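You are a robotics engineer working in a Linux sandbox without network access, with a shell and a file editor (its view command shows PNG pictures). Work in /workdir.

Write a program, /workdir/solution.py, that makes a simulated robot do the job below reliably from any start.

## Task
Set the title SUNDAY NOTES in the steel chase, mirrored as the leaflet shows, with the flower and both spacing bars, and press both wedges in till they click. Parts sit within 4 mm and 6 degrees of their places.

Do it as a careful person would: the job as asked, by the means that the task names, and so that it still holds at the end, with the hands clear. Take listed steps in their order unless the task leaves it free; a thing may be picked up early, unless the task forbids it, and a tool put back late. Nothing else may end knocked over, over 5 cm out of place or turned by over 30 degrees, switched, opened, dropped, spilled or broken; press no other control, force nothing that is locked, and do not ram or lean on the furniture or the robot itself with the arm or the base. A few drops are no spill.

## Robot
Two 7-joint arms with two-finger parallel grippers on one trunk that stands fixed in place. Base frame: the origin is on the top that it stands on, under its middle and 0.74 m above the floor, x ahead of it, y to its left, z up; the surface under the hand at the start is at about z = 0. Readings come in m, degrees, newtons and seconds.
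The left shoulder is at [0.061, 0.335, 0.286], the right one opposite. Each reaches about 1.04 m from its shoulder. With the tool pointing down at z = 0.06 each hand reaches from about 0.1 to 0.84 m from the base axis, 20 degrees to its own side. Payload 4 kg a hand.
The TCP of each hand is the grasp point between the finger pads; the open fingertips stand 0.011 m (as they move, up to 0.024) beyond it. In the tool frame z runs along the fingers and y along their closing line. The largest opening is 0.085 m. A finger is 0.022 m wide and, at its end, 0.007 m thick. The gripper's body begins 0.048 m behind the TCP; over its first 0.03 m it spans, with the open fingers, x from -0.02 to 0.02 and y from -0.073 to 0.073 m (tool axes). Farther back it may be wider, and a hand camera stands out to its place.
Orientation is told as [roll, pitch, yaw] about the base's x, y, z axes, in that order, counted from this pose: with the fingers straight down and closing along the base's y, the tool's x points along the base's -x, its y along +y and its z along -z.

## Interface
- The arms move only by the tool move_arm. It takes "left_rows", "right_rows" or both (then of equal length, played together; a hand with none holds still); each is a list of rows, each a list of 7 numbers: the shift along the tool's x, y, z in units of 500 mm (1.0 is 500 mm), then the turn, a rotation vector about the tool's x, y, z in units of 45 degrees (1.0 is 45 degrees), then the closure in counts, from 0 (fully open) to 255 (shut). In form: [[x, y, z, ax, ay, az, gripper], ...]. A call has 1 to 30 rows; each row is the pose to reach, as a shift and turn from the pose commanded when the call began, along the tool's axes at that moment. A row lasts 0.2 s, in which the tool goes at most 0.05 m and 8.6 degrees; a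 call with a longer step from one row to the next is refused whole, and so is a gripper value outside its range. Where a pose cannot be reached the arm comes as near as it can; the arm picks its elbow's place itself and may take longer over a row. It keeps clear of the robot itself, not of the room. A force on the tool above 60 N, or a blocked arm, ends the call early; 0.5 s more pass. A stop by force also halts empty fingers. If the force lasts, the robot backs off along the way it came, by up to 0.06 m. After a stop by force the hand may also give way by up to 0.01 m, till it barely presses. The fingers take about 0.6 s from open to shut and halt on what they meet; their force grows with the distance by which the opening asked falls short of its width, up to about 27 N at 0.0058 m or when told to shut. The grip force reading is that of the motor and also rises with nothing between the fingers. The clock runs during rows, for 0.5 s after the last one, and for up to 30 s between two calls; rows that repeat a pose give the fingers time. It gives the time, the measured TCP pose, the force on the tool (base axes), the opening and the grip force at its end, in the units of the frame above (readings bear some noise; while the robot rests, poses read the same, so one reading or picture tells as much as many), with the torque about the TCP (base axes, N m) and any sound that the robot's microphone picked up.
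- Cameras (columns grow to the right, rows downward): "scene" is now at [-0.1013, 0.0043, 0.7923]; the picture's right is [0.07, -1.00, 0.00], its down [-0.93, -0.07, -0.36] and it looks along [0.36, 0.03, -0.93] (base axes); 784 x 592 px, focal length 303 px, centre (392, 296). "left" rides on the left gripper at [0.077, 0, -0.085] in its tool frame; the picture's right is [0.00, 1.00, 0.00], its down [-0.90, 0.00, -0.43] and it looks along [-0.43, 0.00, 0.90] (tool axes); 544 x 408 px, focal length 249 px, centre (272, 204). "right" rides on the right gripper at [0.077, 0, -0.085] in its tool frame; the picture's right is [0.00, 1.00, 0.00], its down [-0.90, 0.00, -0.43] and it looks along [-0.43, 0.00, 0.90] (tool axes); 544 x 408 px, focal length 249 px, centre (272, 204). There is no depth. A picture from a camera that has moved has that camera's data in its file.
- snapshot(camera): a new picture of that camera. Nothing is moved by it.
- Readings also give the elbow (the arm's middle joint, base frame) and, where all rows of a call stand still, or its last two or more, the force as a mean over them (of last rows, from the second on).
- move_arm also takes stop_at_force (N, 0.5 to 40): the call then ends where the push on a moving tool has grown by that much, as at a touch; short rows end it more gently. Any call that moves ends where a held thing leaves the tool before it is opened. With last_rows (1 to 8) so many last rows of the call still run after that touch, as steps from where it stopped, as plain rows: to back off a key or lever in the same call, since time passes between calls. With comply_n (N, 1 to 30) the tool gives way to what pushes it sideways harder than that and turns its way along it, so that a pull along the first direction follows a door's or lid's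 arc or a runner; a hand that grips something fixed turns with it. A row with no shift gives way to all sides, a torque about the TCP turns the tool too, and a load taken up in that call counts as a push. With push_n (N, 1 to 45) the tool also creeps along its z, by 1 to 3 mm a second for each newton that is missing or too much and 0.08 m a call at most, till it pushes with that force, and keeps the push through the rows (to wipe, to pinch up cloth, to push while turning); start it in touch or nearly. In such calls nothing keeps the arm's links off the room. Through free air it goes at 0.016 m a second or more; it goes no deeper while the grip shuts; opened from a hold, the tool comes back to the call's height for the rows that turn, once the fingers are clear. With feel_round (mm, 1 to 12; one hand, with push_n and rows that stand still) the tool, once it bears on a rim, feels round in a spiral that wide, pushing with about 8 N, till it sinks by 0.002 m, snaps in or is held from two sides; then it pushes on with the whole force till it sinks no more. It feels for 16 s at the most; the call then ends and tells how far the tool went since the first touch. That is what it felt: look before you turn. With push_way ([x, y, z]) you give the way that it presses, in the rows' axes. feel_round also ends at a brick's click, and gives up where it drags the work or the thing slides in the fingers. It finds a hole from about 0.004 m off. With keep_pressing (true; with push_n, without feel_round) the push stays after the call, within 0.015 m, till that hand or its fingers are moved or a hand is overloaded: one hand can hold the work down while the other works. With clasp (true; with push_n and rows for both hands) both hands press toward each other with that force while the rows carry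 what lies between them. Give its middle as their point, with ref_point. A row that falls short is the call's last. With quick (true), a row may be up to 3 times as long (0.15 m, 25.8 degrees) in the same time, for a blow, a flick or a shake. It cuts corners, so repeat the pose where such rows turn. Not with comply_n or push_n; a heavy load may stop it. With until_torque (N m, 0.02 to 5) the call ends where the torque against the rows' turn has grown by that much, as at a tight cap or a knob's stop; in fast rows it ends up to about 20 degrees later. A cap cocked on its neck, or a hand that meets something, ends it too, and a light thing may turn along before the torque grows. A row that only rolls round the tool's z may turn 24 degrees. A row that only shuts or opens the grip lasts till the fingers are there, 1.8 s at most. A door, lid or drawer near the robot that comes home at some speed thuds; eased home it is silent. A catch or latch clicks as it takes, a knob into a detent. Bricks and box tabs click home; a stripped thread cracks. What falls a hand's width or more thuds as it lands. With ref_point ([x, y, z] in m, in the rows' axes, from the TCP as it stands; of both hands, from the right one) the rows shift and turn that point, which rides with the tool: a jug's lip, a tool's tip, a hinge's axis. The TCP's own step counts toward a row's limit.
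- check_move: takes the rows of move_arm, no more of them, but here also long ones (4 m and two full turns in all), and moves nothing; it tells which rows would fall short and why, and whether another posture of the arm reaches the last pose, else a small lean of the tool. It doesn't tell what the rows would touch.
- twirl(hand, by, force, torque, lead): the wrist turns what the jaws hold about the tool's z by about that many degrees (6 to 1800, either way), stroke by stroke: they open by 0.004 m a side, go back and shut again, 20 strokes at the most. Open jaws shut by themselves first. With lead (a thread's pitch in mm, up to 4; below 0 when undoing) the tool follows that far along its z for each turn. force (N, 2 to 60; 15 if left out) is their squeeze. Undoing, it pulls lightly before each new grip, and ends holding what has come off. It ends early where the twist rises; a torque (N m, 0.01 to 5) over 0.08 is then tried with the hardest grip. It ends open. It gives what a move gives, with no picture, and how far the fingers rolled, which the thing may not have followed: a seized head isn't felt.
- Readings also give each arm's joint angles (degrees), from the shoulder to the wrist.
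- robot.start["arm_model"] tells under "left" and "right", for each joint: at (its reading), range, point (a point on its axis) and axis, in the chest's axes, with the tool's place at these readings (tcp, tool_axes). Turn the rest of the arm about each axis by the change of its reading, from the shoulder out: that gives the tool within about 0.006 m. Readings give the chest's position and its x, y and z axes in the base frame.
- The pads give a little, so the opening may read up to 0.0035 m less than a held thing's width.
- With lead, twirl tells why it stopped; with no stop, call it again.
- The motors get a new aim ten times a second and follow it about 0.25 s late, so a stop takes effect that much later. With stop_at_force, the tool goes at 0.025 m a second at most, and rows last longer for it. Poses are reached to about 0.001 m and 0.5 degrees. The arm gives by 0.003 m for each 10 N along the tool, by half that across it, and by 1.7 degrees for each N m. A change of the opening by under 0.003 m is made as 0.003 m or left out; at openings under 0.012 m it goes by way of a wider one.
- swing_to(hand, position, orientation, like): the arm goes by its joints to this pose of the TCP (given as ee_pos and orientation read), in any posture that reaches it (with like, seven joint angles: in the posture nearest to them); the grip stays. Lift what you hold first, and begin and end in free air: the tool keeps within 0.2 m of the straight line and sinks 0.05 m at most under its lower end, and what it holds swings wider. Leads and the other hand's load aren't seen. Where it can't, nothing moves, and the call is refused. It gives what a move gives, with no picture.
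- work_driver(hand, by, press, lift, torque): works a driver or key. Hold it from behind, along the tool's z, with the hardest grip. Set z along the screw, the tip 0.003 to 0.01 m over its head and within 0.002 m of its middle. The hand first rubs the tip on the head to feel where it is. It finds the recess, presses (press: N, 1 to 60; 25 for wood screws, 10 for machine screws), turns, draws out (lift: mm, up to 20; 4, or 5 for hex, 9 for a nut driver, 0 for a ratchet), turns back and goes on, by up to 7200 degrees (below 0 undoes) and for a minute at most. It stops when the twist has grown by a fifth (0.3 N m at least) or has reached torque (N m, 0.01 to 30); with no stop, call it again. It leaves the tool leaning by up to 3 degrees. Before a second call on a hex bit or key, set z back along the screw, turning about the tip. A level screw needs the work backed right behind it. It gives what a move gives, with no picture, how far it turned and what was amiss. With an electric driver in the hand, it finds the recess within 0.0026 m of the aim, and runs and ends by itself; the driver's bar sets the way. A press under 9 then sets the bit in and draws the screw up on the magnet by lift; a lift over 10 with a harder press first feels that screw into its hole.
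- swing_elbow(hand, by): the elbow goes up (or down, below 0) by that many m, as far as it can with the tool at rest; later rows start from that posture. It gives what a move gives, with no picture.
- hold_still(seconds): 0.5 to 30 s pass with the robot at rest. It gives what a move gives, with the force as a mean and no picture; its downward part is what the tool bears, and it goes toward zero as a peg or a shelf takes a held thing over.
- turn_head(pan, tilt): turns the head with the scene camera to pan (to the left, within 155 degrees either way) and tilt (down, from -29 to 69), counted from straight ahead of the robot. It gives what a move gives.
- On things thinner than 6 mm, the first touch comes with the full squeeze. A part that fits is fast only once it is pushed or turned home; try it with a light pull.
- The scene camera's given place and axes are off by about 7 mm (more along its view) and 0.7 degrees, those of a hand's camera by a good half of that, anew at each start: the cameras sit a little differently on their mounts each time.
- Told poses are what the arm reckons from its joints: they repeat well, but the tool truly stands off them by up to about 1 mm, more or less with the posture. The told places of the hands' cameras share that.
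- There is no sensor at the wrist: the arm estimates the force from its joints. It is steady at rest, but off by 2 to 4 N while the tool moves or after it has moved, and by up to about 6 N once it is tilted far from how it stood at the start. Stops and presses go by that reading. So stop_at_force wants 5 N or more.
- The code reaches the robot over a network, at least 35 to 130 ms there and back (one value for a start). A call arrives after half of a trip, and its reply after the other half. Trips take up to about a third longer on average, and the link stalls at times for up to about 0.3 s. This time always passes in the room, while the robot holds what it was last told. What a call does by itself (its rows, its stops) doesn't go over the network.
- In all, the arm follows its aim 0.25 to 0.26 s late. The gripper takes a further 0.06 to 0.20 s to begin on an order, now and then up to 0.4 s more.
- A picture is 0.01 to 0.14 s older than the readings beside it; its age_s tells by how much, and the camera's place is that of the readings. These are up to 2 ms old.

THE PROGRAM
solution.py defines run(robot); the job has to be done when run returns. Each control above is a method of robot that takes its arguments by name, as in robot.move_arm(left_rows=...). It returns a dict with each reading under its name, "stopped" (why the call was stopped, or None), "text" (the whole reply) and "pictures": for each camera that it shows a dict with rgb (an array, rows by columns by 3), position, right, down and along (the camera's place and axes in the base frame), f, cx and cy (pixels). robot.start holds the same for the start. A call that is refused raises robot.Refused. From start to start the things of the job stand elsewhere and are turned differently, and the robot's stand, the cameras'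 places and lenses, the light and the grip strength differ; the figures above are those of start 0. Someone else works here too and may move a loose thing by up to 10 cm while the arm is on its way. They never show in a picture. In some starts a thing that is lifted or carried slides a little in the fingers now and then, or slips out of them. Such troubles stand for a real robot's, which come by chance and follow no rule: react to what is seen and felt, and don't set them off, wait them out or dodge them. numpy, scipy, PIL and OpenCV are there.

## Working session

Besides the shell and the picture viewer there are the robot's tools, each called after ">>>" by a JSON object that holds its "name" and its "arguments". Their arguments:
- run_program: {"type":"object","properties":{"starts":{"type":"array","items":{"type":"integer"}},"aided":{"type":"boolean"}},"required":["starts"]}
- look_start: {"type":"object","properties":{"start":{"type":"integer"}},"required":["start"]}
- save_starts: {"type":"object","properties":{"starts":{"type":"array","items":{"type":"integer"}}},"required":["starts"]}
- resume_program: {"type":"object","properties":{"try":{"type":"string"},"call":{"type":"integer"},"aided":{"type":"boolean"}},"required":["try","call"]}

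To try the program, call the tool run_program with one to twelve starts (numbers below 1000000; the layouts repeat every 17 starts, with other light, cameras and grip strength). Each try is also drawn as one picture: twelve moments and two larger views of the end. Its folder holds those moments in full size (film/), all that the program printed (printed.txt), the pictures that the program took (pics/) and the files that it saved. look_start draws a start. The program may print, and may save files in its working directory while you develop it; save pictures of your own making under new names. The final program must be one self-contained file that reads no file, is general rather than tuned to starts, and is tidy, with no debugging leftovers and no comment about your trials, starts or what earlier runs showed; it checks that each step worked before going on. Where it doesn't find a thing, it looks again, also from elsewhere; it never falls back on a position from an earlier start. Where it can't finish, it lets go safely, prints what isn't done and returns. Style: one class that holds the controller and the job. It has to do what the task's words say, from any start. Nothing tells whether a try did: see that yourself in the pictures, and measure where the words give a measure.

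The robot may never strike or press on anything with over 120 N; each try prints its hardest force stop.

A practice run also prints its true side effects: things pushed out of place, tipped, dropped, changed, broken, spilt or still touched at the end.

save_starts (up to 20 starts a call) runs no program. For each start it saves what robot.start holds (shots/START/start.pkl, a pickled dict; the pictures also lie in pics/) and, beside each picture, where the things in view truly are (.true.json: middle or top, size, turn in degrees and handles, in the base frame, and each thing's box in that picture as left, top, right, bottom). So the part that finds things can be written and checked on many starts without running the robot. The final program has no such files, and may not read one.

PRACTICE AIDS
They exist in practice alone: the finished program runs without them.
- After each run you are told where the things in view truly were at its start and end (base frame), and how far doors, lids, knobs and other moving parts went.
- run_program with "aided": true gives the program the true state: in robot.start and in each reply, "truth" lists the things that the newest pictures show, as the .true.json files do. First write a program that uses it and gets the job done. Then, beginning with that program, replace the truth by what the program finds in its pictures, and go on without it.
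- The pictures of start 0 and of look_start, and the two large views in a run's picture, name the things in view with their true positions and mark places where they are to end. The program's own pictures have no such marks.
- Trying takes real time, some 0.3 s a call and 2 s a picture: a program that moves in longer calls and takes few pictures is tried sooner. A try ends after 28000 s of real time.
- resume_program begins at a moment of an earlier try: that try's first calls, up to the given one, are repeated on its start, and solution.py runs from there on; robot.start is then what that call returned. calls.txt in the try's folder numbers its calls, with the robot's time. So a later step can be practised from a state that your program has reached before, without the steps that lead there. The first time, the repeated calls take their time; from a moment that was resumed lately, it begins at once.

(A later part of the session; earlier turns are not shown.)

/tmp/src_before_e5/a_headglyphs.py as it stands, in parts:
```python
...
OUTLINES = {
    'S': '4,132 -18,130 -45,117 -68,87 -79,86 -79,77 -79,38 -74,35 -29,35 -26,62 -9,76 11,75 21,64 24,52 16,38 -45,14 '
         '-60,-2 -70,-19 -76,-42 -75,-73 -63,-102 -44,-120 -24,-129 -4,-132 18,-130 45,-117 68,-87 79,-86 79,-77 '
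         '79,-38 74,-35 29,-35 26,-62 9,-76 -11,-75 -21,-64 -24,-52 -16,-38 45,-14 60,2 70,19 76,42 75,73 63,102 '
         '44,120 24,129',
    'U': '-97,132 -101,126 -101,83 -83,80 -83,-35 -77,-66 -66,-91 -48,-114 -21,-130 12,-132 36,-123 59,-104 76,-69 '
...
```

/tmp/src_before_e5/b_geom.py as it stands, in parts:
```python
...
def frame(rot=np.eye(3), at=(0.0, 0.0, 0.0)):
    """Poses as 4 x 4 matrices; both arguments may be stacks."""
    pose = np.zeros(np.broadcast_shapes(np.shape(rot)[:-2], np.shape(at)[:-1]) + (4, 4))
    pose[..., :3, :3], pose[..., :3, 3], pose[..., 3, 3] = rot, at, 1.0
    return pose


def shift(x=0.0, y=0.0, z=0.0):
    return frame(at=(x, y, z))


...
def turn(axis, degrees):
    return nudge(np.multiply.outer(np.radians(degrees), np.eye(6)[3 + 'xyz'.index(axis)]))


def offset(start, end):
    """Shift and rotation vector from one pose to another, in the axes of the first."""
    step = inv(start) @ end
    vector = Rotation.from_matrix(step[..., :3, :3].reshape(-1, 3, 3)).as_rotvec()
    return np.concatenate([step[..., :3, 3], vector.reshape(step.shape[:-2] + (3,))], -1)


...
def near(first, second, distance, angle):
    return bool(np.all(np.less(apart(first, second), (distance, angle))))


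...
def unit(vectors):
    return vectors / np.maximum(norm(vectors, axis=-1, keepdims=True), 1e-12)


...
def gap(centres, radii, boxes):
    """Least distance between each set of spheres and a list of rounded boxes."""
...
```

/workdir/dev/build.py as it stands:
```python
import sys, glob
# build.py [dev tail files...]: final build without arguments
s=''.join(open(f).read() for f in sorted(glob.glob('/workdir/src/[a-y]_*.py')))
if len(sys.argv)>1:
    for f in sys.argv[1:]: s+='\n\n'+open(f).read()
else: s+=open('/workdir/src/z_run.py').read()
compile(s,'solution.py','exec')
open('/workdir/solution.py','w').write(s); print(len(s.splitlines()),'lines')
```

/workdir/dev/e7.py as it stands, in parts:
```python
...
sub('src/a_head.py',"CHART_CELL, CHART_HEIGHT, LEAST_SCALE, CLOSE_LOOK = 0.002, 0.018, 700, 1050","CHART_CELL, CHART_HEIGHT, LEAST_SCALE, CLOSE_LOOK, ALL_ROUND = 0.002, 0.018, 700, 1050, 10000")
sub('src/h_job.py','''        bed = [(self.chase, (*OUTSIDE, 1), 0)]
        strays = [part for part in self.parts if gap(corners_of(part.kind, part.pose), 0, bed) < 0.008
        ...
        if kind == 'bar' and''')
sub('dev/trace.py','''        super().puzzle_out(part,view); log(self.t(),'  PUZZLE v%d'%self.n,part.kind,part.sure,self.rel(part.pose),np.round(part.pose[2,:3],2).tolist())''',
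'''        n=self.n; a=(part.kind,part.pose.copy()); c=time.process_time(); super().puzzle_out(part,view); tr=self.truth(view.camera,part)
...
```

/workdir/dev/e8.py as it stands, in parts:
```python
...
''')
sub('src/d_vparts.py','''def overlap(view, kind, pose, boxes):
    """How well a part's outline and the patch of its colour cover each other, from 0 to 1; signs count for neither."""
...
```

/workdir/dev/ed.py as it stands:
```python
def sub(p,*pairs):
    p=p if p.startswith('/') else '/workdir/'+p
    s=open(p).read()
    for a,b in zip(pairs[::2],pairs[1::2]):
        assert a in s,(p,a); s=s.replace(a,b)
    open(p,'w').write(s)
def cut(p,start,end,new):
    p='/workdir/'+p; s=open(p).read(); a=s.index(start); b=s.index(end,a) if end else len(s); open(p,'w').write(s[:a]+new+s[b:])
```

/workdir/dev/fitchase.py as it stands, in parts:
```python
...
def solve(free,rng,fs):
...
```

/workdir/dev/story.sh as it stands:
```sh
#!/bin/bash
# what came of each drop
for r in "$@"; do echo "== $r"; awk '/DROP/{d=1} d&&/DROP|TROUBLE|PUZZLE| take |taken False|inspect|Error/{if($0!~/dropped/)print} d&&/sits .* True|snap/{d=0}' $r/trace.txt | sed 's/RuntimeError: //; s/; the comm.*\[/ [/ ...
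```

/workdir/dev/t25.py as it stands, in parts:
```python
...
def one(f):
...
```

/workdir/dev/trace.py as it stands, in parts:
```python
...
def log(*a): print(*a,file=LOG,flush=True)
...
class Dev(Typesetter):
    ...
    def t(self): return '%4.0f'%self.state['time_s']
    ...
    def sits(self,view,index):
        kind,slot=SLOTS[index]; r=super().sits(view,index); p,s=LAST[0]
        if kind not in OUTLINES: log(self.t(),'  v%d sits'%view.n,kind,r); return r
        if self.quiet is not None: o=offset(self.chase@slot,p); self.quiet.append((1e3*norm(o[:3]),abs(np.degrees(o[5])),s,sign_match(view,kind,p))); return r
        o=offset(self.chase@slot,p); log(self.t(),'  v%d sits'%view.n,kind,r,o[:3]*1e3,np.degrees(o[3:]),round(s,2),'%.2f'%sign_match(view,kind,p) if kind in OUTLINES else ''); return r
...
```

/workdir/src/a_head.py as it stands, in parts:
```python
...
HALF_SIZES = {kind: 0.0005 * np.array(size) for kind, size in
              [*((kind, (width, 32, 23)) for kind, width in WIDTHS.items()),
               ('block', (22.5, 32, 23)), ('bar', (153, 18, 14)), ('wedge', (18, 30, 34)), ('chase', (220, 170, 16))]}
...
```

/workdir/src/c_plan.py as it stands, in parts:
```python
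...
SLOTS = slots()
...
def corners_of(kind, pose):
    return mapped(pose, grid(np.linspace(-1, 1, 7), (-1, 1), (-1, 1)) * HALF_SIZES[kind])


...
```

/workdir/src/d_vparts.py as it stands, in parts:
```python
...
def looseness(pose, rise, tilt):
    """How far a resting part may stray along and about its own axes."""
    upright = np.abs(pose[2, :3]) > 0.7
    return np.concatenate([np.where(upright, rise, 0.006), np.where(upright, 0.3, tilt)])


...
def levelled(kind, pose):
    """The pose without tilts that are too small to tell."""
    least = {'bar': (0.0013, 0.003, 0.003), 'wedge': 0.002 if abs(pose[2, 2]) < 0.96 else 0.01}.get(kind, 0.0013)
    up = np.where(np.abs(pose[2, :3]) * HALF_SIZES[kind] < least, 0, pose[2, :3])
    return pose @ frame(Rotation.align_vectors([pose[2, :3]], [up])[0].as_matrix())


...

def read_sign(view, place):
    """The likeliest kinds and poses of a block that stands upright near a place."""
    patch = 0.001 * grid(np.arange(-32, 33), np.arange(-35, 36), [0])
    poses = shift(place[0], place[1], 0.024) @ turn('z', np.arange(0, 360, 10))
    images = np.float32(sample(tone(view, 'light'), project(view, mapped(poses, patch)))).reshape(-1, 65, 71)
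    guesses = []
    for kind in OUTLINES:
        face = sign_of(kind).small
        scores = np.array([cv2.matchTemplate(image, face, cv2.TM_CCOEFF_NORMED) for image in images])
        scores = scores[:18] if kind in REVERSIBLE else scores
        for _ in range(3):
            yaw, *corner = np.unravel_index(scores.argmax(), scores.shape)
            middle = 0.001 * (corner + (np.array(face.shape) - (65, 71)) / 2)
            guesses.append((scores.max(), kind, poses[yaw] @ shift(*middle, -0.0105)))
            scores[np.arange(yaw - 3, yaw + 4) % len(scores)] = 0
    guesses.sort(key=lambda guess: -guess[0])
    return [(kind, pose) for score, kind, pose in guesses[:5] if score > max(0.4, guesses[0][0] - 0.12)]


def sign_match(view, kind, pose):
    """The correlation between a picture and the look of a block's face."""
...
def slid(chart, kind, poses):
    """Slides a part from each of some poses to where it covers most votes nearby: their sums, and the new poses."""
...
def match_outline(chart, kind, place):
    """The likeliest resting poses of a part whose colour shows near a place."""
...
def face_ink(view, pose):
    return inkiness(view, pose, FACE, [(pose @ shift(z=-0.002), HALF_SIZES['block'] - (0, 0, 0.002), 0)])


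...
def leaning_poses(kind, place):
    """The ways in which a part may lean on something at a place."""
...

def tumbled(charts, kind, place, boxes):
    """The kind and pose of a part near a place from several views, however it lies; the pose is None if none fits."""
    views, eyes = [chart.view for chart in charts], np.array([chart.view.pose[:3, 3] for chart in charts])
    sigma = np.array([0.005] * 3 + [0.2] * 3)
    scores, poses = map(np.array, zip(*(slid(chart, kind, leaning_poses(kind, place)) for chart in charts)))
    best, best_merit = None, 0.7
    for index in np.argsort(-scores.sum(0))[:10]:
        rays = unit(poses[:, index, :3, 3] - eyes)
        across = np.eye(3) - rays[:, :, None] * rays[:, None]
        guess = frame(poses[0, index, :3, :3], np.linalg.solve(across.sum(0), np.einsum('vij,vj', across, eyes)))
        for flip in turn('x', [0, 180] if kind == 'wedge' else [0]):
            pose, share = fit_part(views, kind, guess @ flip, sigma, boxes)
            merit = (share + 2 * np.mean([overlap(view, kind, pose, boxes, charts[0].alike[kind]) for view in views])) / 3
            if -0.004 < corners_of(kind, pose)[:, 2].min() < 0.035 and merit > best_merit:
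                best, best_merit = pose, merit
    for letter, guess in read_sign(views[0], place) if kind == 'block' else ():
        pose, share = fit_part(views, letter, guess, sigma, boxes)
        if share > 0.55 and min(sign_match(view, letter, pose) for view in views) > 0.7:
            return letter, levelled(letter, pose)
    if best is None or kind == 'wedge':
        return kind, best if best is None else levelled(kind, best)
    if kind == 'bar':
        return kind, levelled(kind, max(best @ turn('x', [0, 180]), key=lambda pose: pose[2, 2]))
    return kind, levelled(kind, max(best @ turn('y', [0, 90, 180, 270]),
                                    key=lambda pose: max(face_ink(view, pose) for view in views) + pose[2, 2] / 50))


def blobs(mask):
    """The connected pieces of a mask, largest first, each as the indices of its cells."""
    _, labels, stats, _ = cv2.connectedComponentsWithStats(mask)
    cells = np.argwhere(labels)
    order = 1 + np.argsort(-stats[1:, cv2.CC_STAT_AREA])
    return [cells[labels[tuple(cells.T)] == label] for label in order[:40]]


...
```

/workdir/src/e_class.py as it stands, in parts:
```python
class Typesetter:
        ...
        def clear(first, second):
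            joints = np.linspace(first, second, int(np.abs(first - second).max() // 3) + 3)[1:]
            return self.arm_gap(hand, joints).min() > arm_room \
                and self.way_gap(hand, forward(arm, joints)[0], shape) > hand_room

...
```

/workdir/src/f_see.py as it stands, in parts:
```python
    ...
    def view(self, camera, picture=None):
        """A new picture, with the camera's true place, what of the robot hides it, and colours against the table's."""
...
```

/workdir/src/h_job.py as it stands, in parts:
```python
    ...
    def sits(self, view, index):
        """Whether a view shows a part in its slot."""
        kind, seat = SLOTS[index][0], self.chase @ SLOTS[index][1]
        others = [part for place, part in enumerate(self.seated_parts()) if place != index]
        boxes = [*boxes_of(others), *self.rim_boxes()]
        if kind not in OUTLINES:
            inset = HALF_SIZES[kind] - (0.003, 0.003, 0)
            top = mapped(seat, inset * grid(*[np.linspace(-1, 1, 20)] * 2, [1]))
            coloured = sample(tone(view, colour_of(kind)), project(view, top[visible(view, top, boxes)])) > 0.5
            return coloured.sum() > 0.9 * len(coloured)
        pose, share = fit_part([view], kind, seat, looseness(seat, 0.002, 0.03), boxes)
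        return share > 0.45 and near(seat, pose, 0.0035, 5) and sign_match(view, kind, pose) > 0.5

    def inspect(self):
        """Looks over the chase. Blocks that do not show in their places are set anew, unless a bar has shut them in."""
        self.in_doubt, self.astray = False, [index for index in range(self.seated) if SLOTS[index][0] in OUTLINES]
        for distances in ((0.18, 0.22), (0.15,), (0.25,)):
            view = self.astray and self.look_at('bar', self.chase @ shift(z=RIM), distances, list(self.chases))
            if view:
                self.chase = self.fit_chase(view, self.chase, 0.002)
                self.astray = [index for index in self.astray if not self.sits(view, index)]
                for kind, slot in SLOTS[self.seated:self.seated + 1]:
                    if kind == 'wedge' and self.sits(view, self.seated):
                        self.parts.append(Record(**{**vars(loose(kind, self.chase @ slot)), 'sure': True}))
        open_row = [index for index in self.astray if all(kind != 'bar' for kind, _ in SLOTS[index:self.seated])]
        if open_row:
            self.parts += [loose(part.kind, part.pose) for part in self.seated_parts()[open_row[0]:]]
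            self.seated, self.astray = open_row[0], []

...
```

View /workdir/dev/m1.png

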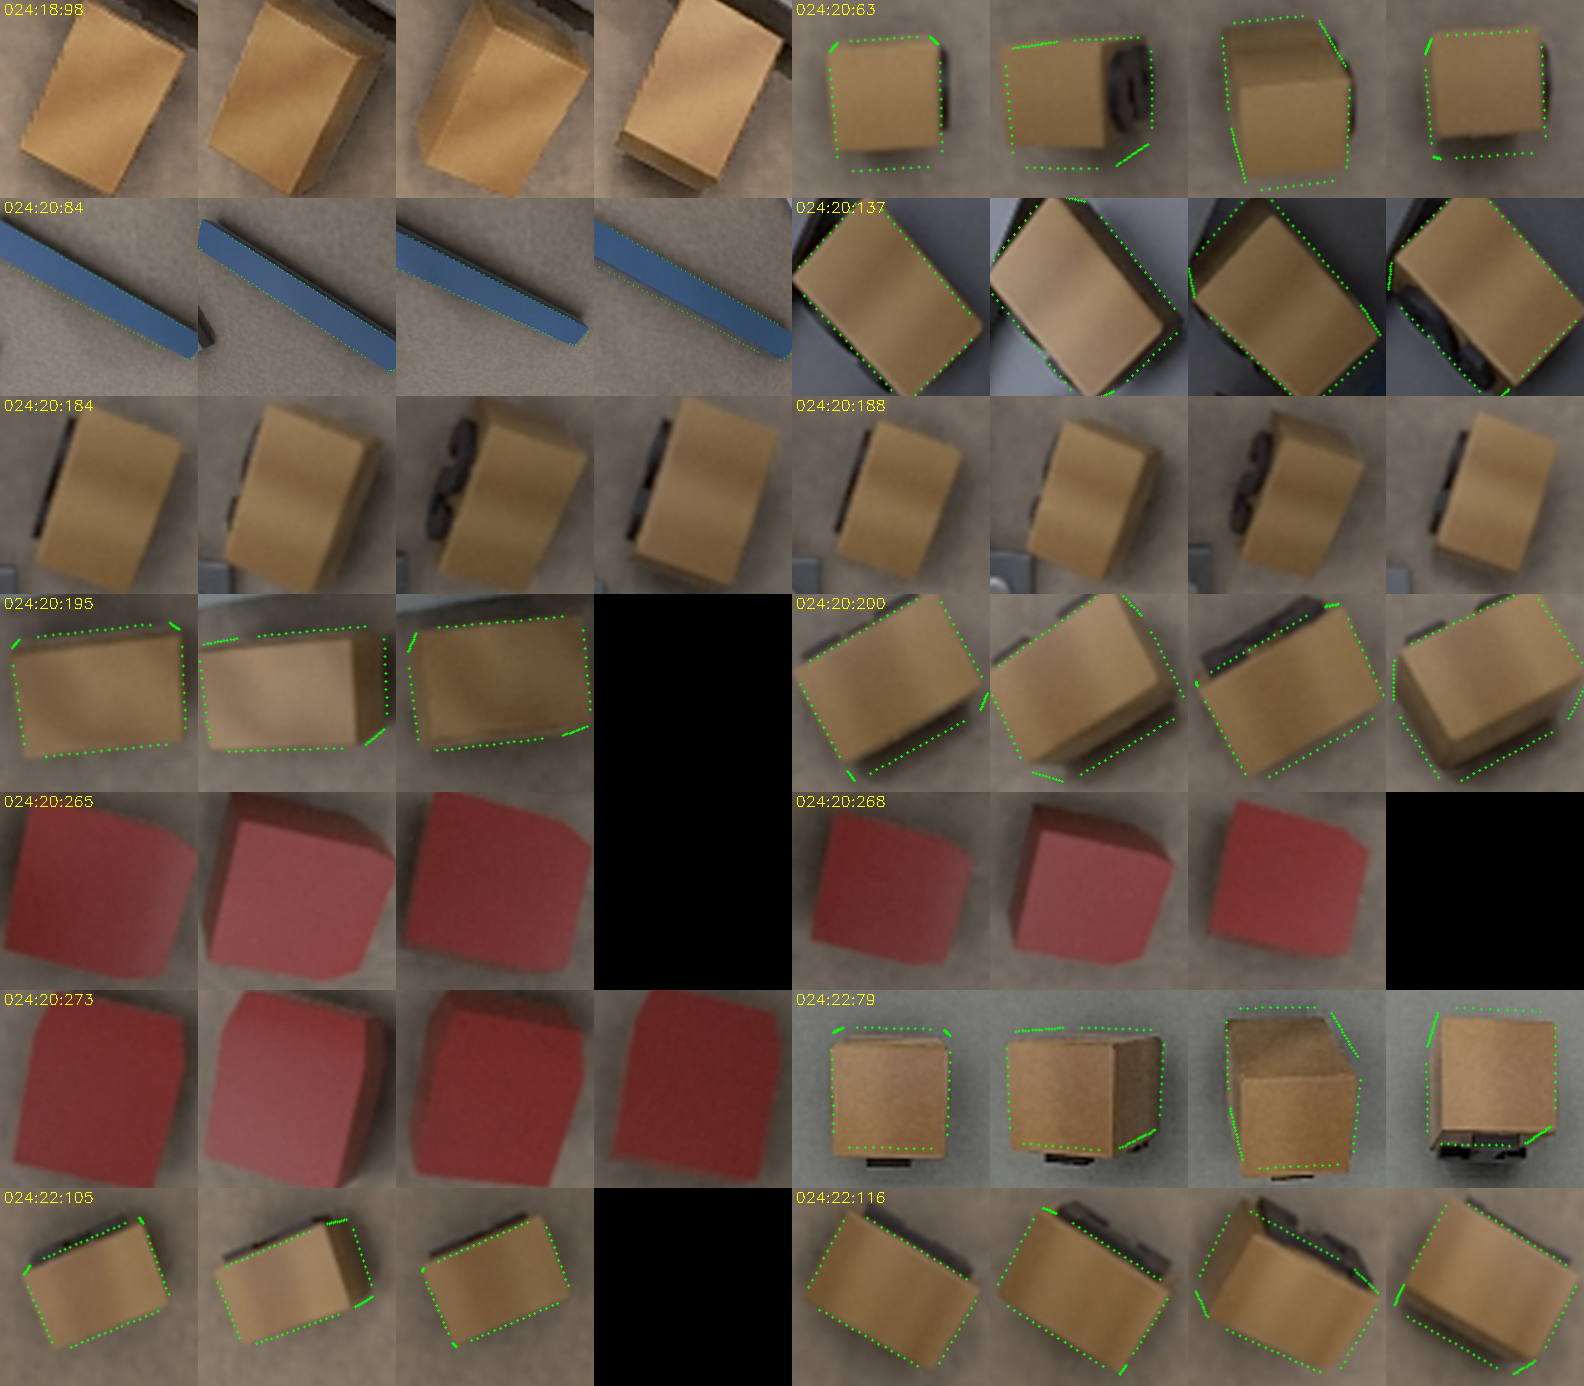

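```bash
cd /workdir; cat > dev/t26.py <<'E'
exec(open('/workdir/dev/t25.py').read().split("if __name__=='__main__':\n    A")[0])
_f=fit_part; _o=overlap; L=[]
def fit_part(views,kind,pose,*a,**k):
    r=_f(views,kind,pose,*a,**k); L.append([kind,pose,*r,[]]); return r
def overlap(*a):
    r=_o(*a); L[-1][-1].append(r); return r
for a in sys.argv[1:]:
    r,st,v=a.split(':'); L.clear(); print(one('/workdir/runs/%03d_start%s/p%03d.pkl'%(int(r),st,int(v)))[1])
    for k,g,p,s,c in sorted(L,key=lambda l:-l[3]-2*np.mean(l[4] or [1]))[:5]: print('   ',k,'guess',np.round(g[2,:3],2),'z %.1f'%(1e3*g[2,3]),'fit',np.round(p[2,:3],2),'z %.1f low %.1f share %.2f'%(1e3*p[2,3],1e3*corners_of(k,p)[:,2].min(),s),np.round(c,2))
E
python dev/t26.py 24:18:98 24:20:184 24:20:265 24:20:273 24:24:125 24:31:194 24:20:84 24:24:82 24:20:200 24:33:160
```

```text
024:18:98 n4 block->block NONE true T tilt 180
    T guess [0. 0. 1.] z 13.5 fit [ 0.07 -0.01  1.  ] z 12.6 low 0.2 share 0.21 []
    Y guess [0. 0. 1.] z 13.5 fit [ 0.19 -0.1   0.98] z 14.8 low -0.2 share 0.20 []
    Y guess [0. 0. 1.] z 13.5 fit [-0.01  0.08  1.  ] z 10.9 low -2.1 share 0.16 []
    T guess [0. 0. 1.] z 13.5 fit [ 0.03 -0.07  1.  ] z 13.1 low 0.1 share 0.15 []
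    block guess [ 0.    0.5  -0.87] z 7.0 fit [-0.01  0.63 -0.78] z 8.6 low -10.5 share 0.54 [0.8  0.82 0.81 0.78]
024:20:184 n4 block->block NONE true S tilt 90
    block guess [ 0.97  0.26 -0.  ] z 9.9 fit [1.   0.05 0.04] z 7.3 low -5.2 share 0.74 [0.91 0.96 0.98 0.95]
    block guess [-1.  0.  0.] z 11.3 fit [-1.   -0.05  0.  ] z 7.3 low -4.7 share 0.71 [0.91 0.96 0.97 0.96]
    block guess [-1.  0.  0.] z 10.4 fit [-1.   -0.05  0.03] z 7.3 low -5.0 share 0.71 [0.91 0.96 0.97 0.96]
    block guess [1. 0. 0.] z 11.3 fit [1.   0.04 0.01] z 7.3 low -4.8 share 0.70 [0.92 0.96 0.97 0.96]
    block guess [1. 0. 0.] z 10.4 fit [1.   0.05 0.02] z 7.3 low -4.9 share 0.70 [0.91 0.96 0.97 0.96]
024:20:265 n3 wedge->wedge NONE true wedge tilt 90
    wedge guess [ 0.5   0.   -0.87] z 14.8 fit [ 0.7  -0.02 -0.72] z 9.5 low -9.3 share 0.65 [0.94 0.87 0.87]
    wedge guess [ 0.5  -0.    0.87] z 14.8 fit [0.69 0.02 0.72] z 8.9 low -9.9 share 0.52 [0.87 0.86 0.88]
    wedge guess [ 0.5  -0.    0.87] z 9.7 fit [ 0.48 -0.01  0.88] z 7.4 low -11.9 share 0.53 [0.91 0.87 0.77]
    wedge guess [0.71 0.   0.71] z 14.8 fit [ 0.66 -0.02  0.75] z 13.4 low -5.6 share 0.50 [0.94 0.75 0.83]
    wedge guess [ 0.5   0.   -0.87] z 9.7 fit [ 0.51  0.05 -0.86] z 9.1 low -10.8 share 0.47 [0.86 0.83 0.74]
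024:20:273 n4 wedge->wedge NONE true wedge tilt 90
    wedge guess [ 0.71 -0.    0.71] z 10.2 fit [ 0.68 -0.05  0.73] z 10.1 low -9.3 share 0.60 [0.94 0.9  0.91 0.85]
    wedge guess [ 0.71  0.   -0.71] z 10.2 fit [ 0.68  0.05 -0.73] z 9.3 low -10.0 share 0.59 [0.95 0.88 0.9  0.87]
    wedge guess [ 0.5  -0.87  0.  ] z 10.8 fit [ 0.52 -0.85  0.06] z 9.2 low -9.4 share 0.49 [0.94 0.73 0.85 0.87]
    wedge guess [0.5  0.   0.87] z 8.4 fit [ 0.47 -0.06  0.88] z 7.6 low -12.5 share 0.47 [0.9  0.7  0.84 0.9 ]
    wedge guess [0.26 0.   0.97] z 2.9 fit [ 0.46 -0.05  0.88] z 7.2 low -12.7 share 0.47 [0.89 0.69 0.85 0.91]
024:24:125 n4 wedge->wedge NONE true wedge tilt 90
    wedge guess [ 0.71 -0.   -0.71] z 7.4 fit [ 0.81  0.01 -0.58] z 10.7 low -6.6 share 0.61 [0.95 0.87 0.8  0.88]
    wedge guess [ 0.71 -0.    0.71] z 12.2 fit [0.76 0.02 0.65] z 13.2 low -5.0 share 0.57 [0.89 0.89 0.9  0.89]
    wedge guess [ 0.71 -0.   -0.71] z 7.4 fit [ 0.81  0.02 -0.58] z 10.7 low -6.7 share 0.60 [0.96 0.87 0.8  0.88]
    wedge guess [ 0.71 -0.   -0.71] z 5.5 fit [ 0.82  0.01 -0.58] z 10.6 low -6.8 share 0.58 [0.96 0.88 0.8  0.88]
    wedge guess [ 0.71  0.   -0.71] z 12.2 fit [ 0.76  0.   -0.65] z 11.4 low -6.5 share 0.54 [0.91 0.88 0.91 0.9 ]
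024:31:194 n4 wedge->wedge NONE
    wedge guess [ 0.5  -0.    0.87] z 12.5 fit [ 0.65 -0.07  0.76] z 7.6 low -12.1 share 0.60 [0.92 0.86 0.91 0.78]
    wedge guess [ 0.5   0.   -0.87] z 12.5 fit [ 0.61  0.08 -0.79] z 8.7 low -11.4 share 0.58 [0.95 0.85 0.92 0.78]
    wedge guess [0.5  0.   0.87] z 7.4 fit [0.71 0.04 0.71] z 11.7 low -7.2 share 0.51 [0.88 0.85 0.87 0.86]
    wedge guess [0.5  0.   0.87] z 9.2 fit [0.6  0.04 0.8 ] z 10.1 low -9.5 share 0.49 [0.94 0.87 0.8  0.82]
    wedge guess [0.5  0.   0.87] z 10.8 fit [0.59 0.05 0.8 ] z 10.2 low -9.5 share 0.48 [0.94 0.87 0.8  0.81]
024:20:84 n4 bar->bar tilt 60 true bar tilt 0 err 1.7
    bar guess [ 0.    0.87 -0.5 ] z 7.9 fit [ 0.    0.87 -0.5 ] z 8.4 low -3.1 share 0.65 [0.87 0.9  0.93 0.83]
    bar guess [ 0.13  0.86 -0.5 ] z 5.4 fit [ 0.02  0.87 -0.5 ] z 8.8 low -3.7 share 0.63 [0.87 0.9  0.94 0.84]
    bar guess [0.13 0.99 0.  ] z 7.8 fit [ 0.    1.   -0.04] z 10.0 low 0.5 share 0.56 [0.8  0.9  0.95 0.94]
    bar guess [-0.13  0.86 -0.5 ] z 7.7 fit [-0.04  0.88 -0.48] z 10.6 low -3.5 share 0.57 [0.88 0.91 0.92 0.82]
    bar guess [-0.13  0.99  0.  ] z 6.2 fit [ 0.    1.   -0.04] z 9.9 low 0.3 share 0.54 [0.79 0.9  0.97 0.94]
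024:24:82 n4 O->block tilt 90 true O tilt 0 err 2.1
    block guess [ 0.  0. -1.] z 25.4 fit [-0.03 -0.01 -1.  ] z 25.9 low 13.9 share 0.82 [0.91 0.96 0.97 0.9 ]
    block guess [0. 0. 1.] z 27.8 fit [0.03 0.   1.  ] z 28.0 low 16.2 share 0.82 [0.92 0.96 0.96 0.89]
    block guess [1. 0. 0.] z 24.5 fit [ 1.   -0.02 -0.1 ] z 26.8 low 14.2 share 0.77 [0.92 0.94 0.95 0.81]
    block guess [-1.  0.  0.] z 24.5 fit [-1.    0.02 -0.1 ] z 26.8 low 14.2 share 0.77 [0.92 0.94 0.95 0.81]
    block guess [ 0.97  0.26 -0.  ] z 26.1 fit [ 1.   -0.02 -0.09] z 27.1 low 14.7 share 0.75 [0.91 0.94 0.95 0.82]
024:20:200 n4 block->block tilt 172 true E tilt 90 err 3.0
    block guess [-0.97  0.26  0.  ] z 10.2 fit [-0.99  0.08  0.13] z 9.1 low -4.8 share 0.72 [0.96 0.93 0.96 0.95]
    block guess [-0.97  0.26  0.  ] z 11.7 fit [-0.99  0.1   0.13] z 9.2 low -5.0 share 0.72 [0.95 0.94 0.95 0.96]
    block guess [0.97 0.   0.26] z 10.7 fit [ 0.99 -0.    0.14] z 8.9 low -3.9 share 0.69 [0.96 0.95 0.95 0.93]
    block guess [0.97 0.   0.26] z 10.7 fit [ 0.99 -0.01  0.14] z 9.0 low -3.9 share 0.68 [0.96 0.95 0.95 0.94]
    block guess [-1.  0.  0.] z 10.7 fit [-0.99  0.01  0.14] z 9.0 low -3.9 share 0.68 [0.96 0.95 0.95 0.94]
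024:33:160 n4 wedge->wedge tilt 115 true wedge tilt 118 err 0.4
    wedge guess [ 0.97 -0.   -0.26] z 32.6 fit [ 0.9  -0.01 -0.43] z 34.4 low 18.9 share 0.91 [0.95 0.93 0.95 0.96]
    wedge guess [ 0.97 -0.   -0.26] z 30.2 fit [ 0.91 -0.01 -0.42] z 34.3 low 18.7 share 0.90 [0.95 0.93 0.95 0.96]
    wedge guess [ 0.87 -0.   -0.5 ] z 28.7 fit [ 0.9  -0.01 -0.43] z 34.3 low 18.7 share 0.90 [0.95 0.93 0.95 0.96]
    wedge guess [ 1. -0. -0.] z 30.3 fit [ 0.91 -0.01 -0.42] z 34.3 low 18.8 share 0.90 [0.95 0.93 0.95 0.96]
    wedge guess [ 0.97 -0.26  0.  ] z 33.1 fit [ 0.91 -0.01 -0.42] z 34.5 low 18.9 share 0.90 [0.95 0.93 0.95 0.96]
```

```bash
cd /workdir; cat > dev/e9.py <<'E'
import sys; sys.path.insert(0,'/workdir/dev')
from ed import *
cut('src/d_vparts.py','def tumbled(','def blobs(','''def match_leaning(charts, kind, place):
    """The likeliest leaning poses of a part near a place, each set where the views' rays to it meet."""
    scores, poses = map(np.array, zip(*(slid(chart, kind, leaning_poses(kind, place)) for chart in charts)))
    scores, eyes, chosen = scores.sum(0), np.array([chart.view.pose[:3, 3] for chart in charts]), []
    for _ in range(6):
        best = poses[:, scores.argmax()]
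        rays = unit(best[:, :3, 3] - eyes)
        across = np.eye(3) - rays[:, :, None] * rays[:, None]
        chosen.append(frame(best[0, :3, :3], np.linalg.solve(across.sum(0), np.einsum('vij,vj', across, eyes))))
        scores[np.abs((poses[0, :, :3, :3] * best[0, :3, :3]).sum(1)).min(1) > 0.92] = -np.inf
    return chosen


def tumbled(charts, kind, place, boxes):
    """The kind and pose of a part near a place from several views, however it lies; the pose is None if none fits."""
    views, sigma = [chart.view for chart in charts], np.array([0.005] * 3 + [0.2] * 3)

    def rated(guess):
        pose, share = fit_part(views, kind, guess, sigma, boxes)
        cover = np.mean([overlap(view, kind, pose, boxes, charts[0].alike[kind]) for view in views])
        sunk = max(0, -0.003 - corners_of(kind, pose)[:, 2].min())
        return (share + 2 * cover) / 3 - 20 * sunk + 0.03 * (np.abs(pose[2, :3]).max() > 0.98), pose

    guesses = [*match_outline(charts[0], kind, place), *match_leaning(charts, kind, place)]
    flips = turn('x', [0, 180] if kind == 'wedge' else [0])
    merit, pose = max((rated(guess @ flip) for guess in guesses for flip in flips), key=lambda fit: fit[0])
    if kind == 'block':
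        for letter, guess in read_sign(views[0], pose[:3, 3], max(0.024, pose[2, 3] + 0.0105)):
            upright, share = fit_part(views, letter, guess, sigma, boxes)
            if share > 0.55 and min(sign_match(view, letter, upright) for view in views) > 0.7:
                return letter, levelled(letter, upright)
        pose = max((rated(guess)[1] for guess in pose @ turn('y', [0, 90, 180, 270])),
                   key=lambda pose: max(face_ink(view, pose) for view in views) + pose[2, 2] / 50)
    if kind == 'bar' and pose[2, 2] < 0:
        pose = pose @ turn('x', 180)
    return kind, levelled(kind, pose) if merit > 0.7 else None


''')
sub('src/d_vparts.py','''def read_sign(view, place):
    """The likeliest kinds and poses of a block that stands upright near a place."""''','''def read_sign(view, place, top=0.024):
    """The likeliest kinds and poses of a block that stands upright near a place."""''',"shift(place[0], place[1], 0.024)","shift(place[0], place[1], top)")
E
python dev/e9.py; time OMP_NUM_THREADS=1 python dev/t25.py 24
```

```text
024:18:98 n4 block->block tilt 90 true T tilt 180 err 8.2
024:20:52 n4 block->block tilt 90 true Y tilt 180 err 1.9
024:20:63 n4 block->block tilt 90 true S tilt 90 err 3.3
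024:20:137 n4 block->block tilt 90 true S tilt 90 err 2.9
024:20:146 n3 O->T tilt 0 true O tilt 0 err 22.6
024:20:195 n3 block->block tilt 90 true E tilt 180 err 2.1
024:20:200 n4 block->block tilt 98 true E tilt 90 err 1.5
024:22:72 n4 block->O tilt 0 true T tilt 90 err 29.4
024:22:105 n3 block->block tilt 90 true E tilt 90 err 3.8
024:22:110 n4 block->block tilt 90 true E tilt 180 err 2.3
024:22:122 n4 block->block tilt 100 true E tilt 90 err 1.7
024:31:56 n3 block->block tilt 90 true Y tilt 180 err 2.2
024:31:132 n4 block->block tilt 82 true E tilt 90 err 3.1
024:31:138 n4 block->block tilt 90 true E tilt 180 err 0.7
111 cases, 14 bad
real	3m18.755s
user	6m31.081s
sys	0m1.170s
```

View /workdir/dev/m1.png

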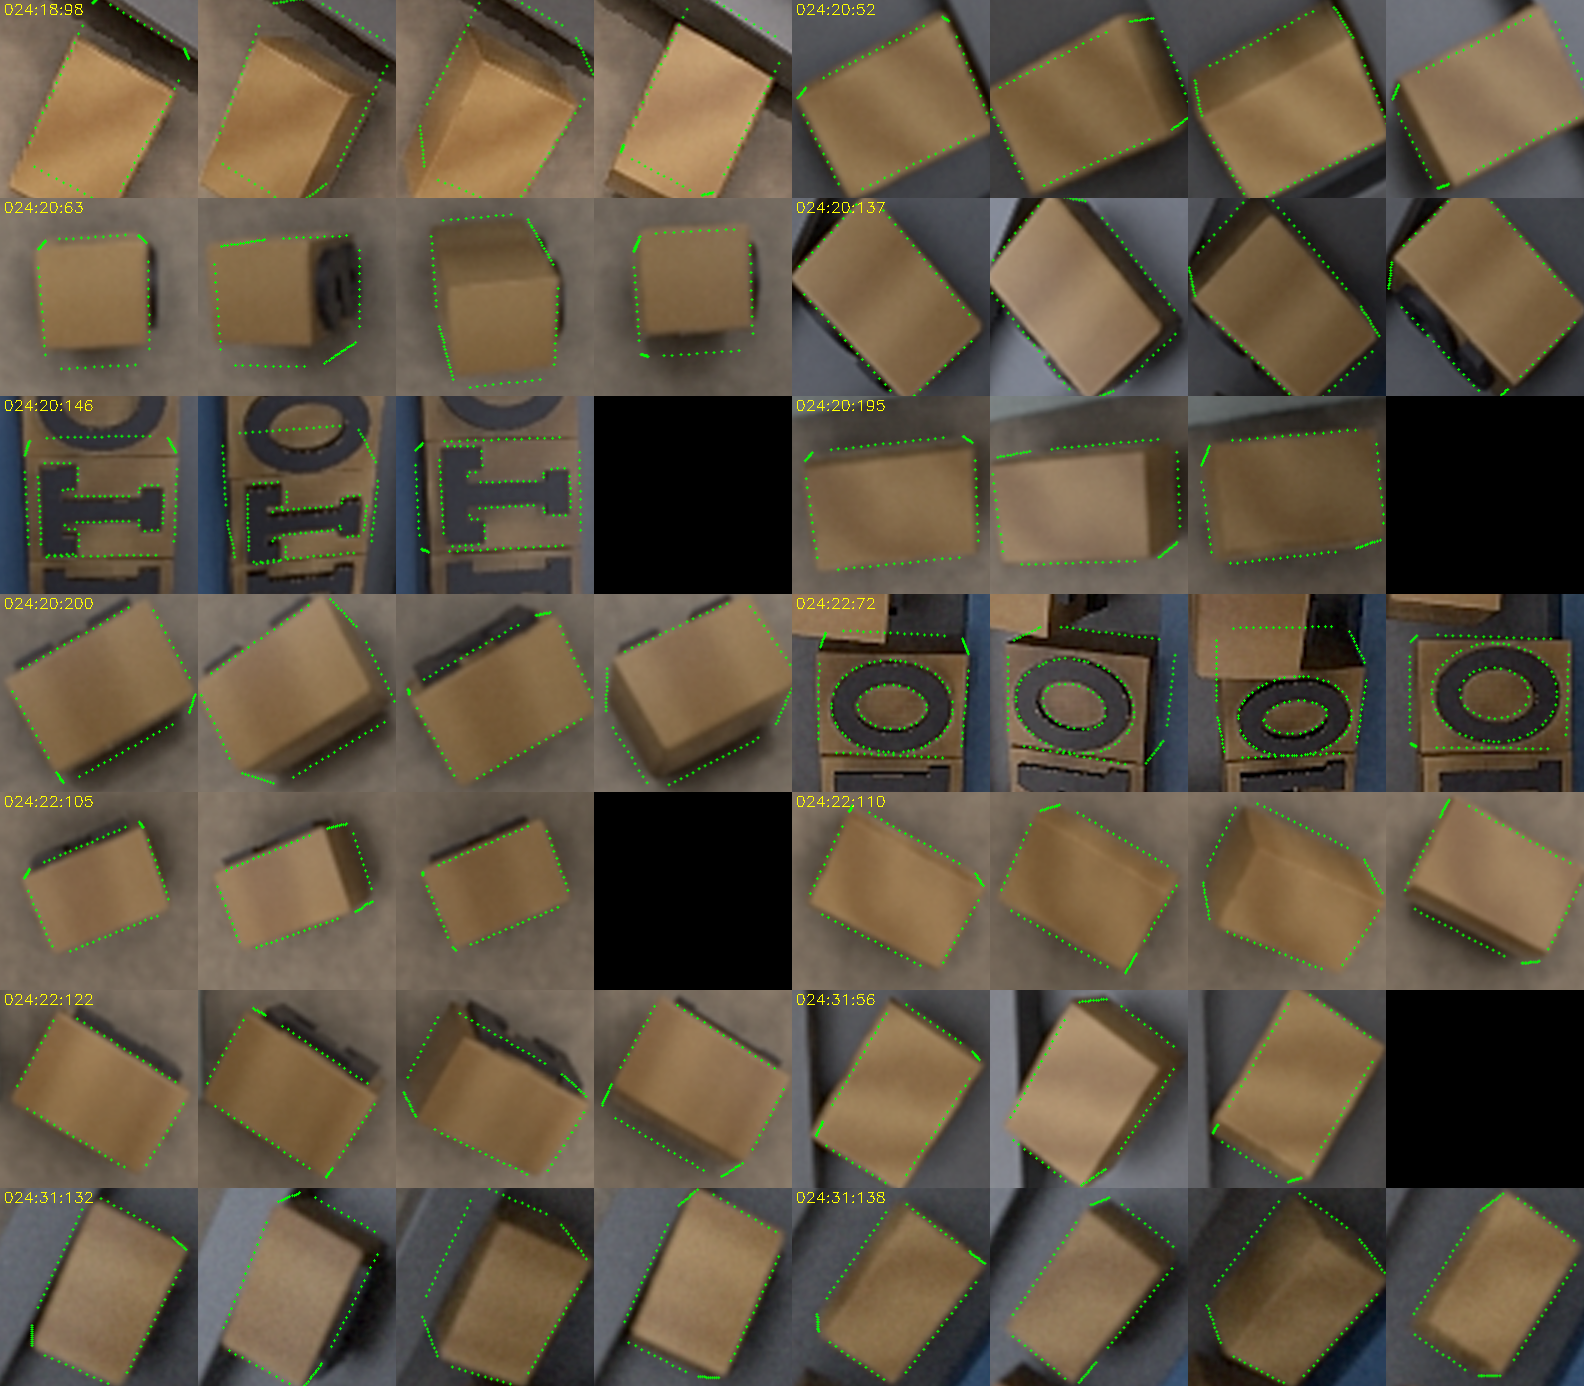

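```bash
cd /workdir; cat > dev/e10.py <<'E'
import sys; sys.path.insert(0,'/workdir/dev')
from ed import *
sub('src/d_vparts.py','''    def rated(guess):
''','''    def beside(pose):
        return max(0, gap(np.array([(*place[:2], pose[2, 3])]), 0.002, [(pose, HALF_SIZES[kind], 0)]))

    def rated(guess):
''',"- 20 * sunk +","- 20 * (sunk + beside(pose)) +",
"if share > 0.55 and min(sign_match(view, letter, upright)","if share > 0.55 and not beside(upright) and min(sign_match(view, letter, upright)")
E
python dev/e10.py; OMP_NUM_THREADS=1 python dev/t25.py 24:20:146 24:22:72 24:33:160; W=150 N=75 dev/story.sh runs/024_start20 | grep -v "sits"
```

```text
024:20:146 n3 O->O tilt 5 true O tilt 0 err 1.0
024:22:72 n4 block->block tilt 90 true T tilt 90 err 3.0
024:33:160 n4 wedge->wedge tilt 115 true wedge tilt 118 err 0.4
3 cases, 1 bad
== runs/024_start20
 77 DROP S from [12.5 57.3 56.9] to (([ -3.1, 153.1, 15.4]), 'tilt 90')
 82 inspect v12 0 -> 0 [] 
 91 take S right [276.5 195.4 10.7] SET lean 0
 164 DROP U from [41.6 30.8 56.9] to (([35.5, 25.6, 15.4]), 'tilt 0')
 178 PUZZLE v27-30 U -> U True [35.7 27.2 13.6] [-0.0, 0.0, 1.0] tilt 0 ('true', 'U', ([35.5, 25.6, 15.4]), 0) cpu 2
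 183 take U right [35.7 27.2 13.6] SET lean 0
 311 DROP Y from [-42.8 4. 57.5] to (([-47.6, -34.4, 16. ]), 'tilt 180')
 331 PUZZLE v52-55 block -> block True [-47.4 -34.7 18.4] [0.0, 0.0, -1.0] tilt 180 ('true', 'Y', ([-47.6, -34.4, 16. ]), 180) cpu 2
 340 take block left [-47.4 -34.7 18.4] MOVE lean 0
 359 inspect v58 5 -> 5 [] 
 371 PUZZLE v59-62 block -> block True [ -1.5 -135.6 10.6] [0.0, -0.0, -1.0] tilt 180 ('true', 'Y', ([ -1.5, -135.6, 11.6]), 180) cpu 2
 386 PUZZLE v63-66 block -> block True [ -3.8 155.9 13.7] [0.0, 1.0, -0.0] tilt 90 ('true', 'S', ([ -2.4, 154.4, 15.6]), 90) cpu 2
 404 take block right [ -3.8 155.9 13.7] ROLL lean 35
 436 take block right [ -1.5 -135.6 10.6] ROLL lean 35
 468 PUZZLE v72-75 block -> block True [-103.5 -104.2 10.8] [-1.0, -0.0, 0.0] tilt 90 ('true', 'Y', ([-104.4, -106.3, 11.6]), 90) cpu 2
 475 take block right [-103.5 -104.2 10.8] ROLL lean 35
 507 take Y right [ -70.1 -141.2 10.6] SET lean 0
 660 DROP N from [119.8 -29.7 57.2] to (([126.4, -30.5, 11.6]), 'tilt 0')
 665 inspect v102 7 -> 7 [] 
 672 take N left [125.3 -30.4 10.6] SET lean 0
 716 DROP O from [ 35.6 -19.3 57. ] to (([-54.6, -25.5, 15.5]), 'tilt 0')
 734 PUZZLE v111-114 O -> O True [-55. -24.5 14.9] [-0.0, -0.0, 1.0] tilt 0 ('true', 'O', ([-54.6, -25.5, 15.5]), 0) cpu 2
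 740 take O right [-55. -24.5 14.9] SET lean 0
 778 DROP T from [-44.4 -26.1 57.3] to (([-51. , -24.2, 15.8]), 'tilt 0')
 792 PUZZLE v122-125 T -> T True [-51.4 -23. 15.4] [0.0, 0.0, 1.0] tilt 0 ('true', 'T', ([-51. , -24.2, 15.8]), 0) cpu 2
 805 take T right [-51.4 -23. 15.4] SET lean 0
1621 DROP bar from [-14.5 -28.5 52.9] to (([-21.1, -25.9, 33.9]), 'tilt 0')
1642 PUZZLE v240-243 bar -> bar True [-21.3 -23.6 34.1] [-0.0, 0.0, 1.0] tilt 0 ('true', 'bar', ([-21.1, -25.9, 33.9]), 0) cpu 3
1649 take bar right [-21.3 -23.6 34.1] SET lean 0
1659 TROUBLE stopped in row 8 (right hand): the held thing left the tool ['advance', 'set_part', 'travel', 'sweep_to', 'go']
1676 PUZZLE v247-250 bar -> bar True [ -8.8 -41.6 16.8] [0.07, -1.0, -0.0] tilt 90 ('true', 'bar', ([ -8.1, -40.8, 18.9]), 90) cpu 3
1684 take bar right [ -8.8 -41.6 16.8] MOVE lean 4
1704 inspect v253 13 -> 13 [] 
1715 PUZZLE v254-257 bar -> bar True [-105. -105.7 6.9] [0.0, -1.0, 0.0] tilt 90 ('true', 'bar', ([-104.5, -106.1, 9.1]), 90) cpu 3
1723 take bar right [-105. -105.7 6.9] TIP lean 0
1750 take bar right [-104.4 -91.4 6.6] SET lean 0
1899 DROP wedge from [-121.6 35.2 62.8] to (([-129.5, 34.4, 16.8]), 'tilt 0')
1907 inspect v286 14 -> 14 [] 
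1911 take wedge left [-129.4 36. 16.3] SET lean 0
1995 DROP wedge from [-129.8 15.9 62.6] to (([-133.5, 14.1, 16.6]), 'tilt 0')
2001 inspect v298 15 -> 15 [] 
2011 take wedge left [-133.5 13.8 17.8] SET lean 0
```

```bash
cd /workdir; awk '$1>805 && $1<1625 || /short:/' runs/024_start20/trace.txt | grep -E "TROUBLE|PUZZLE| take |taken False|inspect|short|LOADED" | sed 's/RuntimeError: //; s/; the comm.*\[/ [/; s/  */ /g; s/array//g; s/ cost.*//; s/worst mm.*//' | cut -c1-150; grep -B3 -A1 "short:" runs/024_start22/trace.txt | cut -c1-170
```

```text
 short: [ -0.8 4.1 -10.4] [ 83.3 47.3 -1.3 79. 11.3 55.3 -12.5] [ 0.4 -0.5 0. ] [('right hand out of reach, approached as far as the arm can', 'row 1 
 828 inspect v130 10 -> 10 [] 
 832 take E right [-104.3 110.1 10.8] SET lean 0
 859 take S right [-175.1 32.5 10.6] SET lean 0
 869 TROUBLE stopped in row 12 (right hand): the held thing left the tool ['advance', 'set_part', 'travel', 'sweep_to', 'go']
 883 PUZZLE v137-140 block -> block True [-41.7 -30.5 12.5] [-1.0, -0.0, 0.0] tilt 90 ('true', 'S', ([-39.1, -31.4, 12.8]), 90) cpu 2
 892 take block right [-41.7 -30.5 12.5] MOVE lean 0
 903 TROUBLE stopped in row 9 (right hand): the held thing left the tool ['advance', 'put_aside', 'put_aside', 'sweep_to', 'go']
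 917 inspect v145 11 -> 7 [] 
 926 PUZZLE v146-148 O -> O True [ 39.8 -19. 15.7] [0.0, 0.08, 1.0] tilt 5 ('true', 'O', ([ 40.4, -19.6, 16.2]), 0) cpu 2
 935 take O right [ 39.8 -19. 15.7] MOVE lean 5
 975 PUZZLE v151-154 T -> T True [ 17.4 -20. 16.2] [0.0, 0.0, 1.0] tilt 0 ('true', 'T', ([ 17.4, -19.6, 16.2]), 0) cpu 2
 987 take T right [ 17.4 -20. 16.2] MOVE lean 0
1018 PUZZLE v157-160 E -> E True [ -4.9 -17.8 15.5] [-0.0, -0.0, 1.0] tilt 0 ('true', 'E', ([ -4.6, -18.6, 16.2]), 0) cpu 2
1025 take E right [ -4.9 -17.8 15.5] MOVE lean 0
1040 TROUBLE the E is not in the right hand ['advance', 'put_aside', 'put_aside', 'check_grip']
1067 PUZZLE v163-166 N -> block True [ 65.3 -20. 18.2] [0.0, -0.0, 1.0] tilt 0 ('true', 'N', ([ 65.4, -19.5, 16.2]), 0) cpu 2
1085 take block left [ 65.3 -20. 18.2] MOVE lean 0
1111 take N left [ -1.3 -139.3 10.2] SET lean 0
1136 take O left [-177.7 39. 10.8] SET lean 10
1159 take T left [-106.1 -138.3 10.6] SET lean 20
1204 PUZZLE v184-187 block -> block False [-131.4 -27.8 9.9] [-1.0, 0.0, -0.0] tilt 90 ('true', 'S', ([-131.8, -28. , 9.1]), 90) cpu 2
1218 PUZZLE v188-191 block -> block False [-131.4 -27.8 9.9] [-1.0, 0.0, -0.0] tilt 90 ('true', 'S', ([-131.8, -28. , 9.1]), 90) cpu 2
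1236 take block left [-131.4 -27.8 9.9] ROLL lean 55
1272 PUZZLE v195-197 block -> block True [-188.1 -32.4 10.6] [1.0, 0.0, 0.0] tilt 90 ('true', 'E', ([-188.8, -32.7, 12.1]), 180) cpu 1
1282 take block left [-188.1 -32.4 10.6] ROLL lean 35
1314 PUZZLE v200-203 block -> block True [-141.4 -67.5 8.9] [0.14, -0.0, -0.99] tilt 172 ('true', 'E', ([-140.1, -70. , 10.1]), 90) cpu 2
1334 take block right [-141.4 -67.5 8.9] ROLL lean 27
1386 PUZZLE v206-209 block -> block True [-176.9 -36.5 9.4] [0.0, 0.0, -1.0] tilt 180 None cpu 2
1394 take block right [-176.9 -36.5 9.4] ROLL lean 35
1445 PUZZLE v212-215 block -> block True [-177.2 -35.4 8.4] [-1.0, 0.0, 0.0] tilt 90 ('true', 'E', ([-176.9, -36.8, 10.1]), 90) cpu 2
1459 take block left [-177.2 -35.4 8.4] ROLL lean 35
1486 take E left [-175. -34.2 10.6] SET lean 20
1493 TROUBLE stopped in row 1 (left hand): the held thing left the tool ['advance', 'set_part', 'travel', 'sweep_to', 'go']
1503 take E left [-168.3 -37.3 11.3] SET lean 0
1528 take S left [-172.7 31.5 9.5] SET lean 12
1560 TROUBLE the arm took another posture ['advance', 'approach', 'travel', 'swing_over', 'swing_to_any', 'swing', 'swing']
1573 take * right [353.3 88.9 11.7] SET lean 0
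1601 inspect v234 13 -> 13 [] 
1609 take bar right [ 94.8 151.1 7.5] SET lean 0
 675   PUZZLE v99-101 block -> block True [  55.6 -123.2    8.2] [1.0, -0.0, -0.0] tilt 90 ('true', 'E', array([  55. , -123.3,   10.3]), 90) cpu 2
 682 take block right [  55.6 -123.2    8.2] MOVE lean 0 cost 0.2
 682   v102: wedge wedge S * bar? block
     short: [-6.9 -1.2 -5.7] [ 41.9  82.    1.6   2.8  -9.5 101.  -51.7] [ 1.6 -1.6 -2.2] [('right hand out of reach, approached as far as the arm can', 'row 1 (row 1: jo
 686 TROUBLE RuntimeError: the arm fell short ['advance', 'take', 'take', 'take', 'go']
--
1106     at [-4.4  0.3 15.8] [-0.1  0.   0.2] force [-1.3 -2.9  0.5]
1107     at [-4.5  0.3  8.3] [0.2 5.9 0.1] force [-2.7 -2.1  1.7]
1108     at [-2.5  0.2  7.6] [0.2 5.7 0.1] force [-3.2 -1.8  0.8]
     short: [ 4.8 -0.7 -2.1] [ 24.4  56.7   4.   63.4  -1.4  53.8 -21.9] [9.9 0.6 1.3] [('right hand out of reach, approached as far as the arm can', 'row 1 (row 1: joint
1110     felt [-0.1 -0.5  8.8] 0.10 force [-9.9 -0.6  1.3]
```

```bash
cd /workdir; cat > dev/e11.py <<'E'
import sys; sys.path.insert(0,'/workdir/dev')
from ed import *
sub('src/h_job.py','''        """Whether a view shows a part in its slot."""''','''        """Whether a view shows a part in its slot. A block may stand a little out of its row: the bar lines it up."""''',
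'''        pose, share = fit_part([view], kind, seat, looseness(seat, 0.002, 0.03), boxes)
        return share > 0.45 and near(seat, pose, 0.0035, 5) and sign_match(view, kind, pose) > 0.5
''','''        starts = [(0, 0, 0), -0.004 * seat[:3, 1]]
        pose, share = fit_part([view], kind, seat, looseness(seat, 0.002, 0.03), boxes, starts)
        out = np.clip(offset(seat, pose)[1], -0.0025, 0)
        return share > 0.45 and near(seat @ shift(y=out), pose, 0.0035, 5) and sign_match(view, kind, pose) > 0.5
''','''Blocks that do not show in their places are set anew, unless a bar has shut them in."""''','''Parts that do not show in their places are set anew, unless they are shut in."""''',
"if SLOTS[index][0] in OUTLINES]","if SLOTS[index][0] != 'wedge']",
"if all(kind != 'bar' for kind, _ in SLOTS[index:self.seated])]","if all(kind in OUTLINES for kind, _ in SLOTS[index + 1:self.seated])]")
sub('dev/trace.py',"        if kind not in OUTLINES: log(self.t(),'  v%d sits'%view.n,kind,r); return r","        if kind not in OUTLINES:\n            if self.quiet is None or (kind=='bar' and not r): log(self.t(),'  v%d sits'%view.n,kind,r)\n            return r")
E
python dev/e11.py; python dev/build.py dev/trace.py dev/drops.py
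```

```text
2076 lines
```

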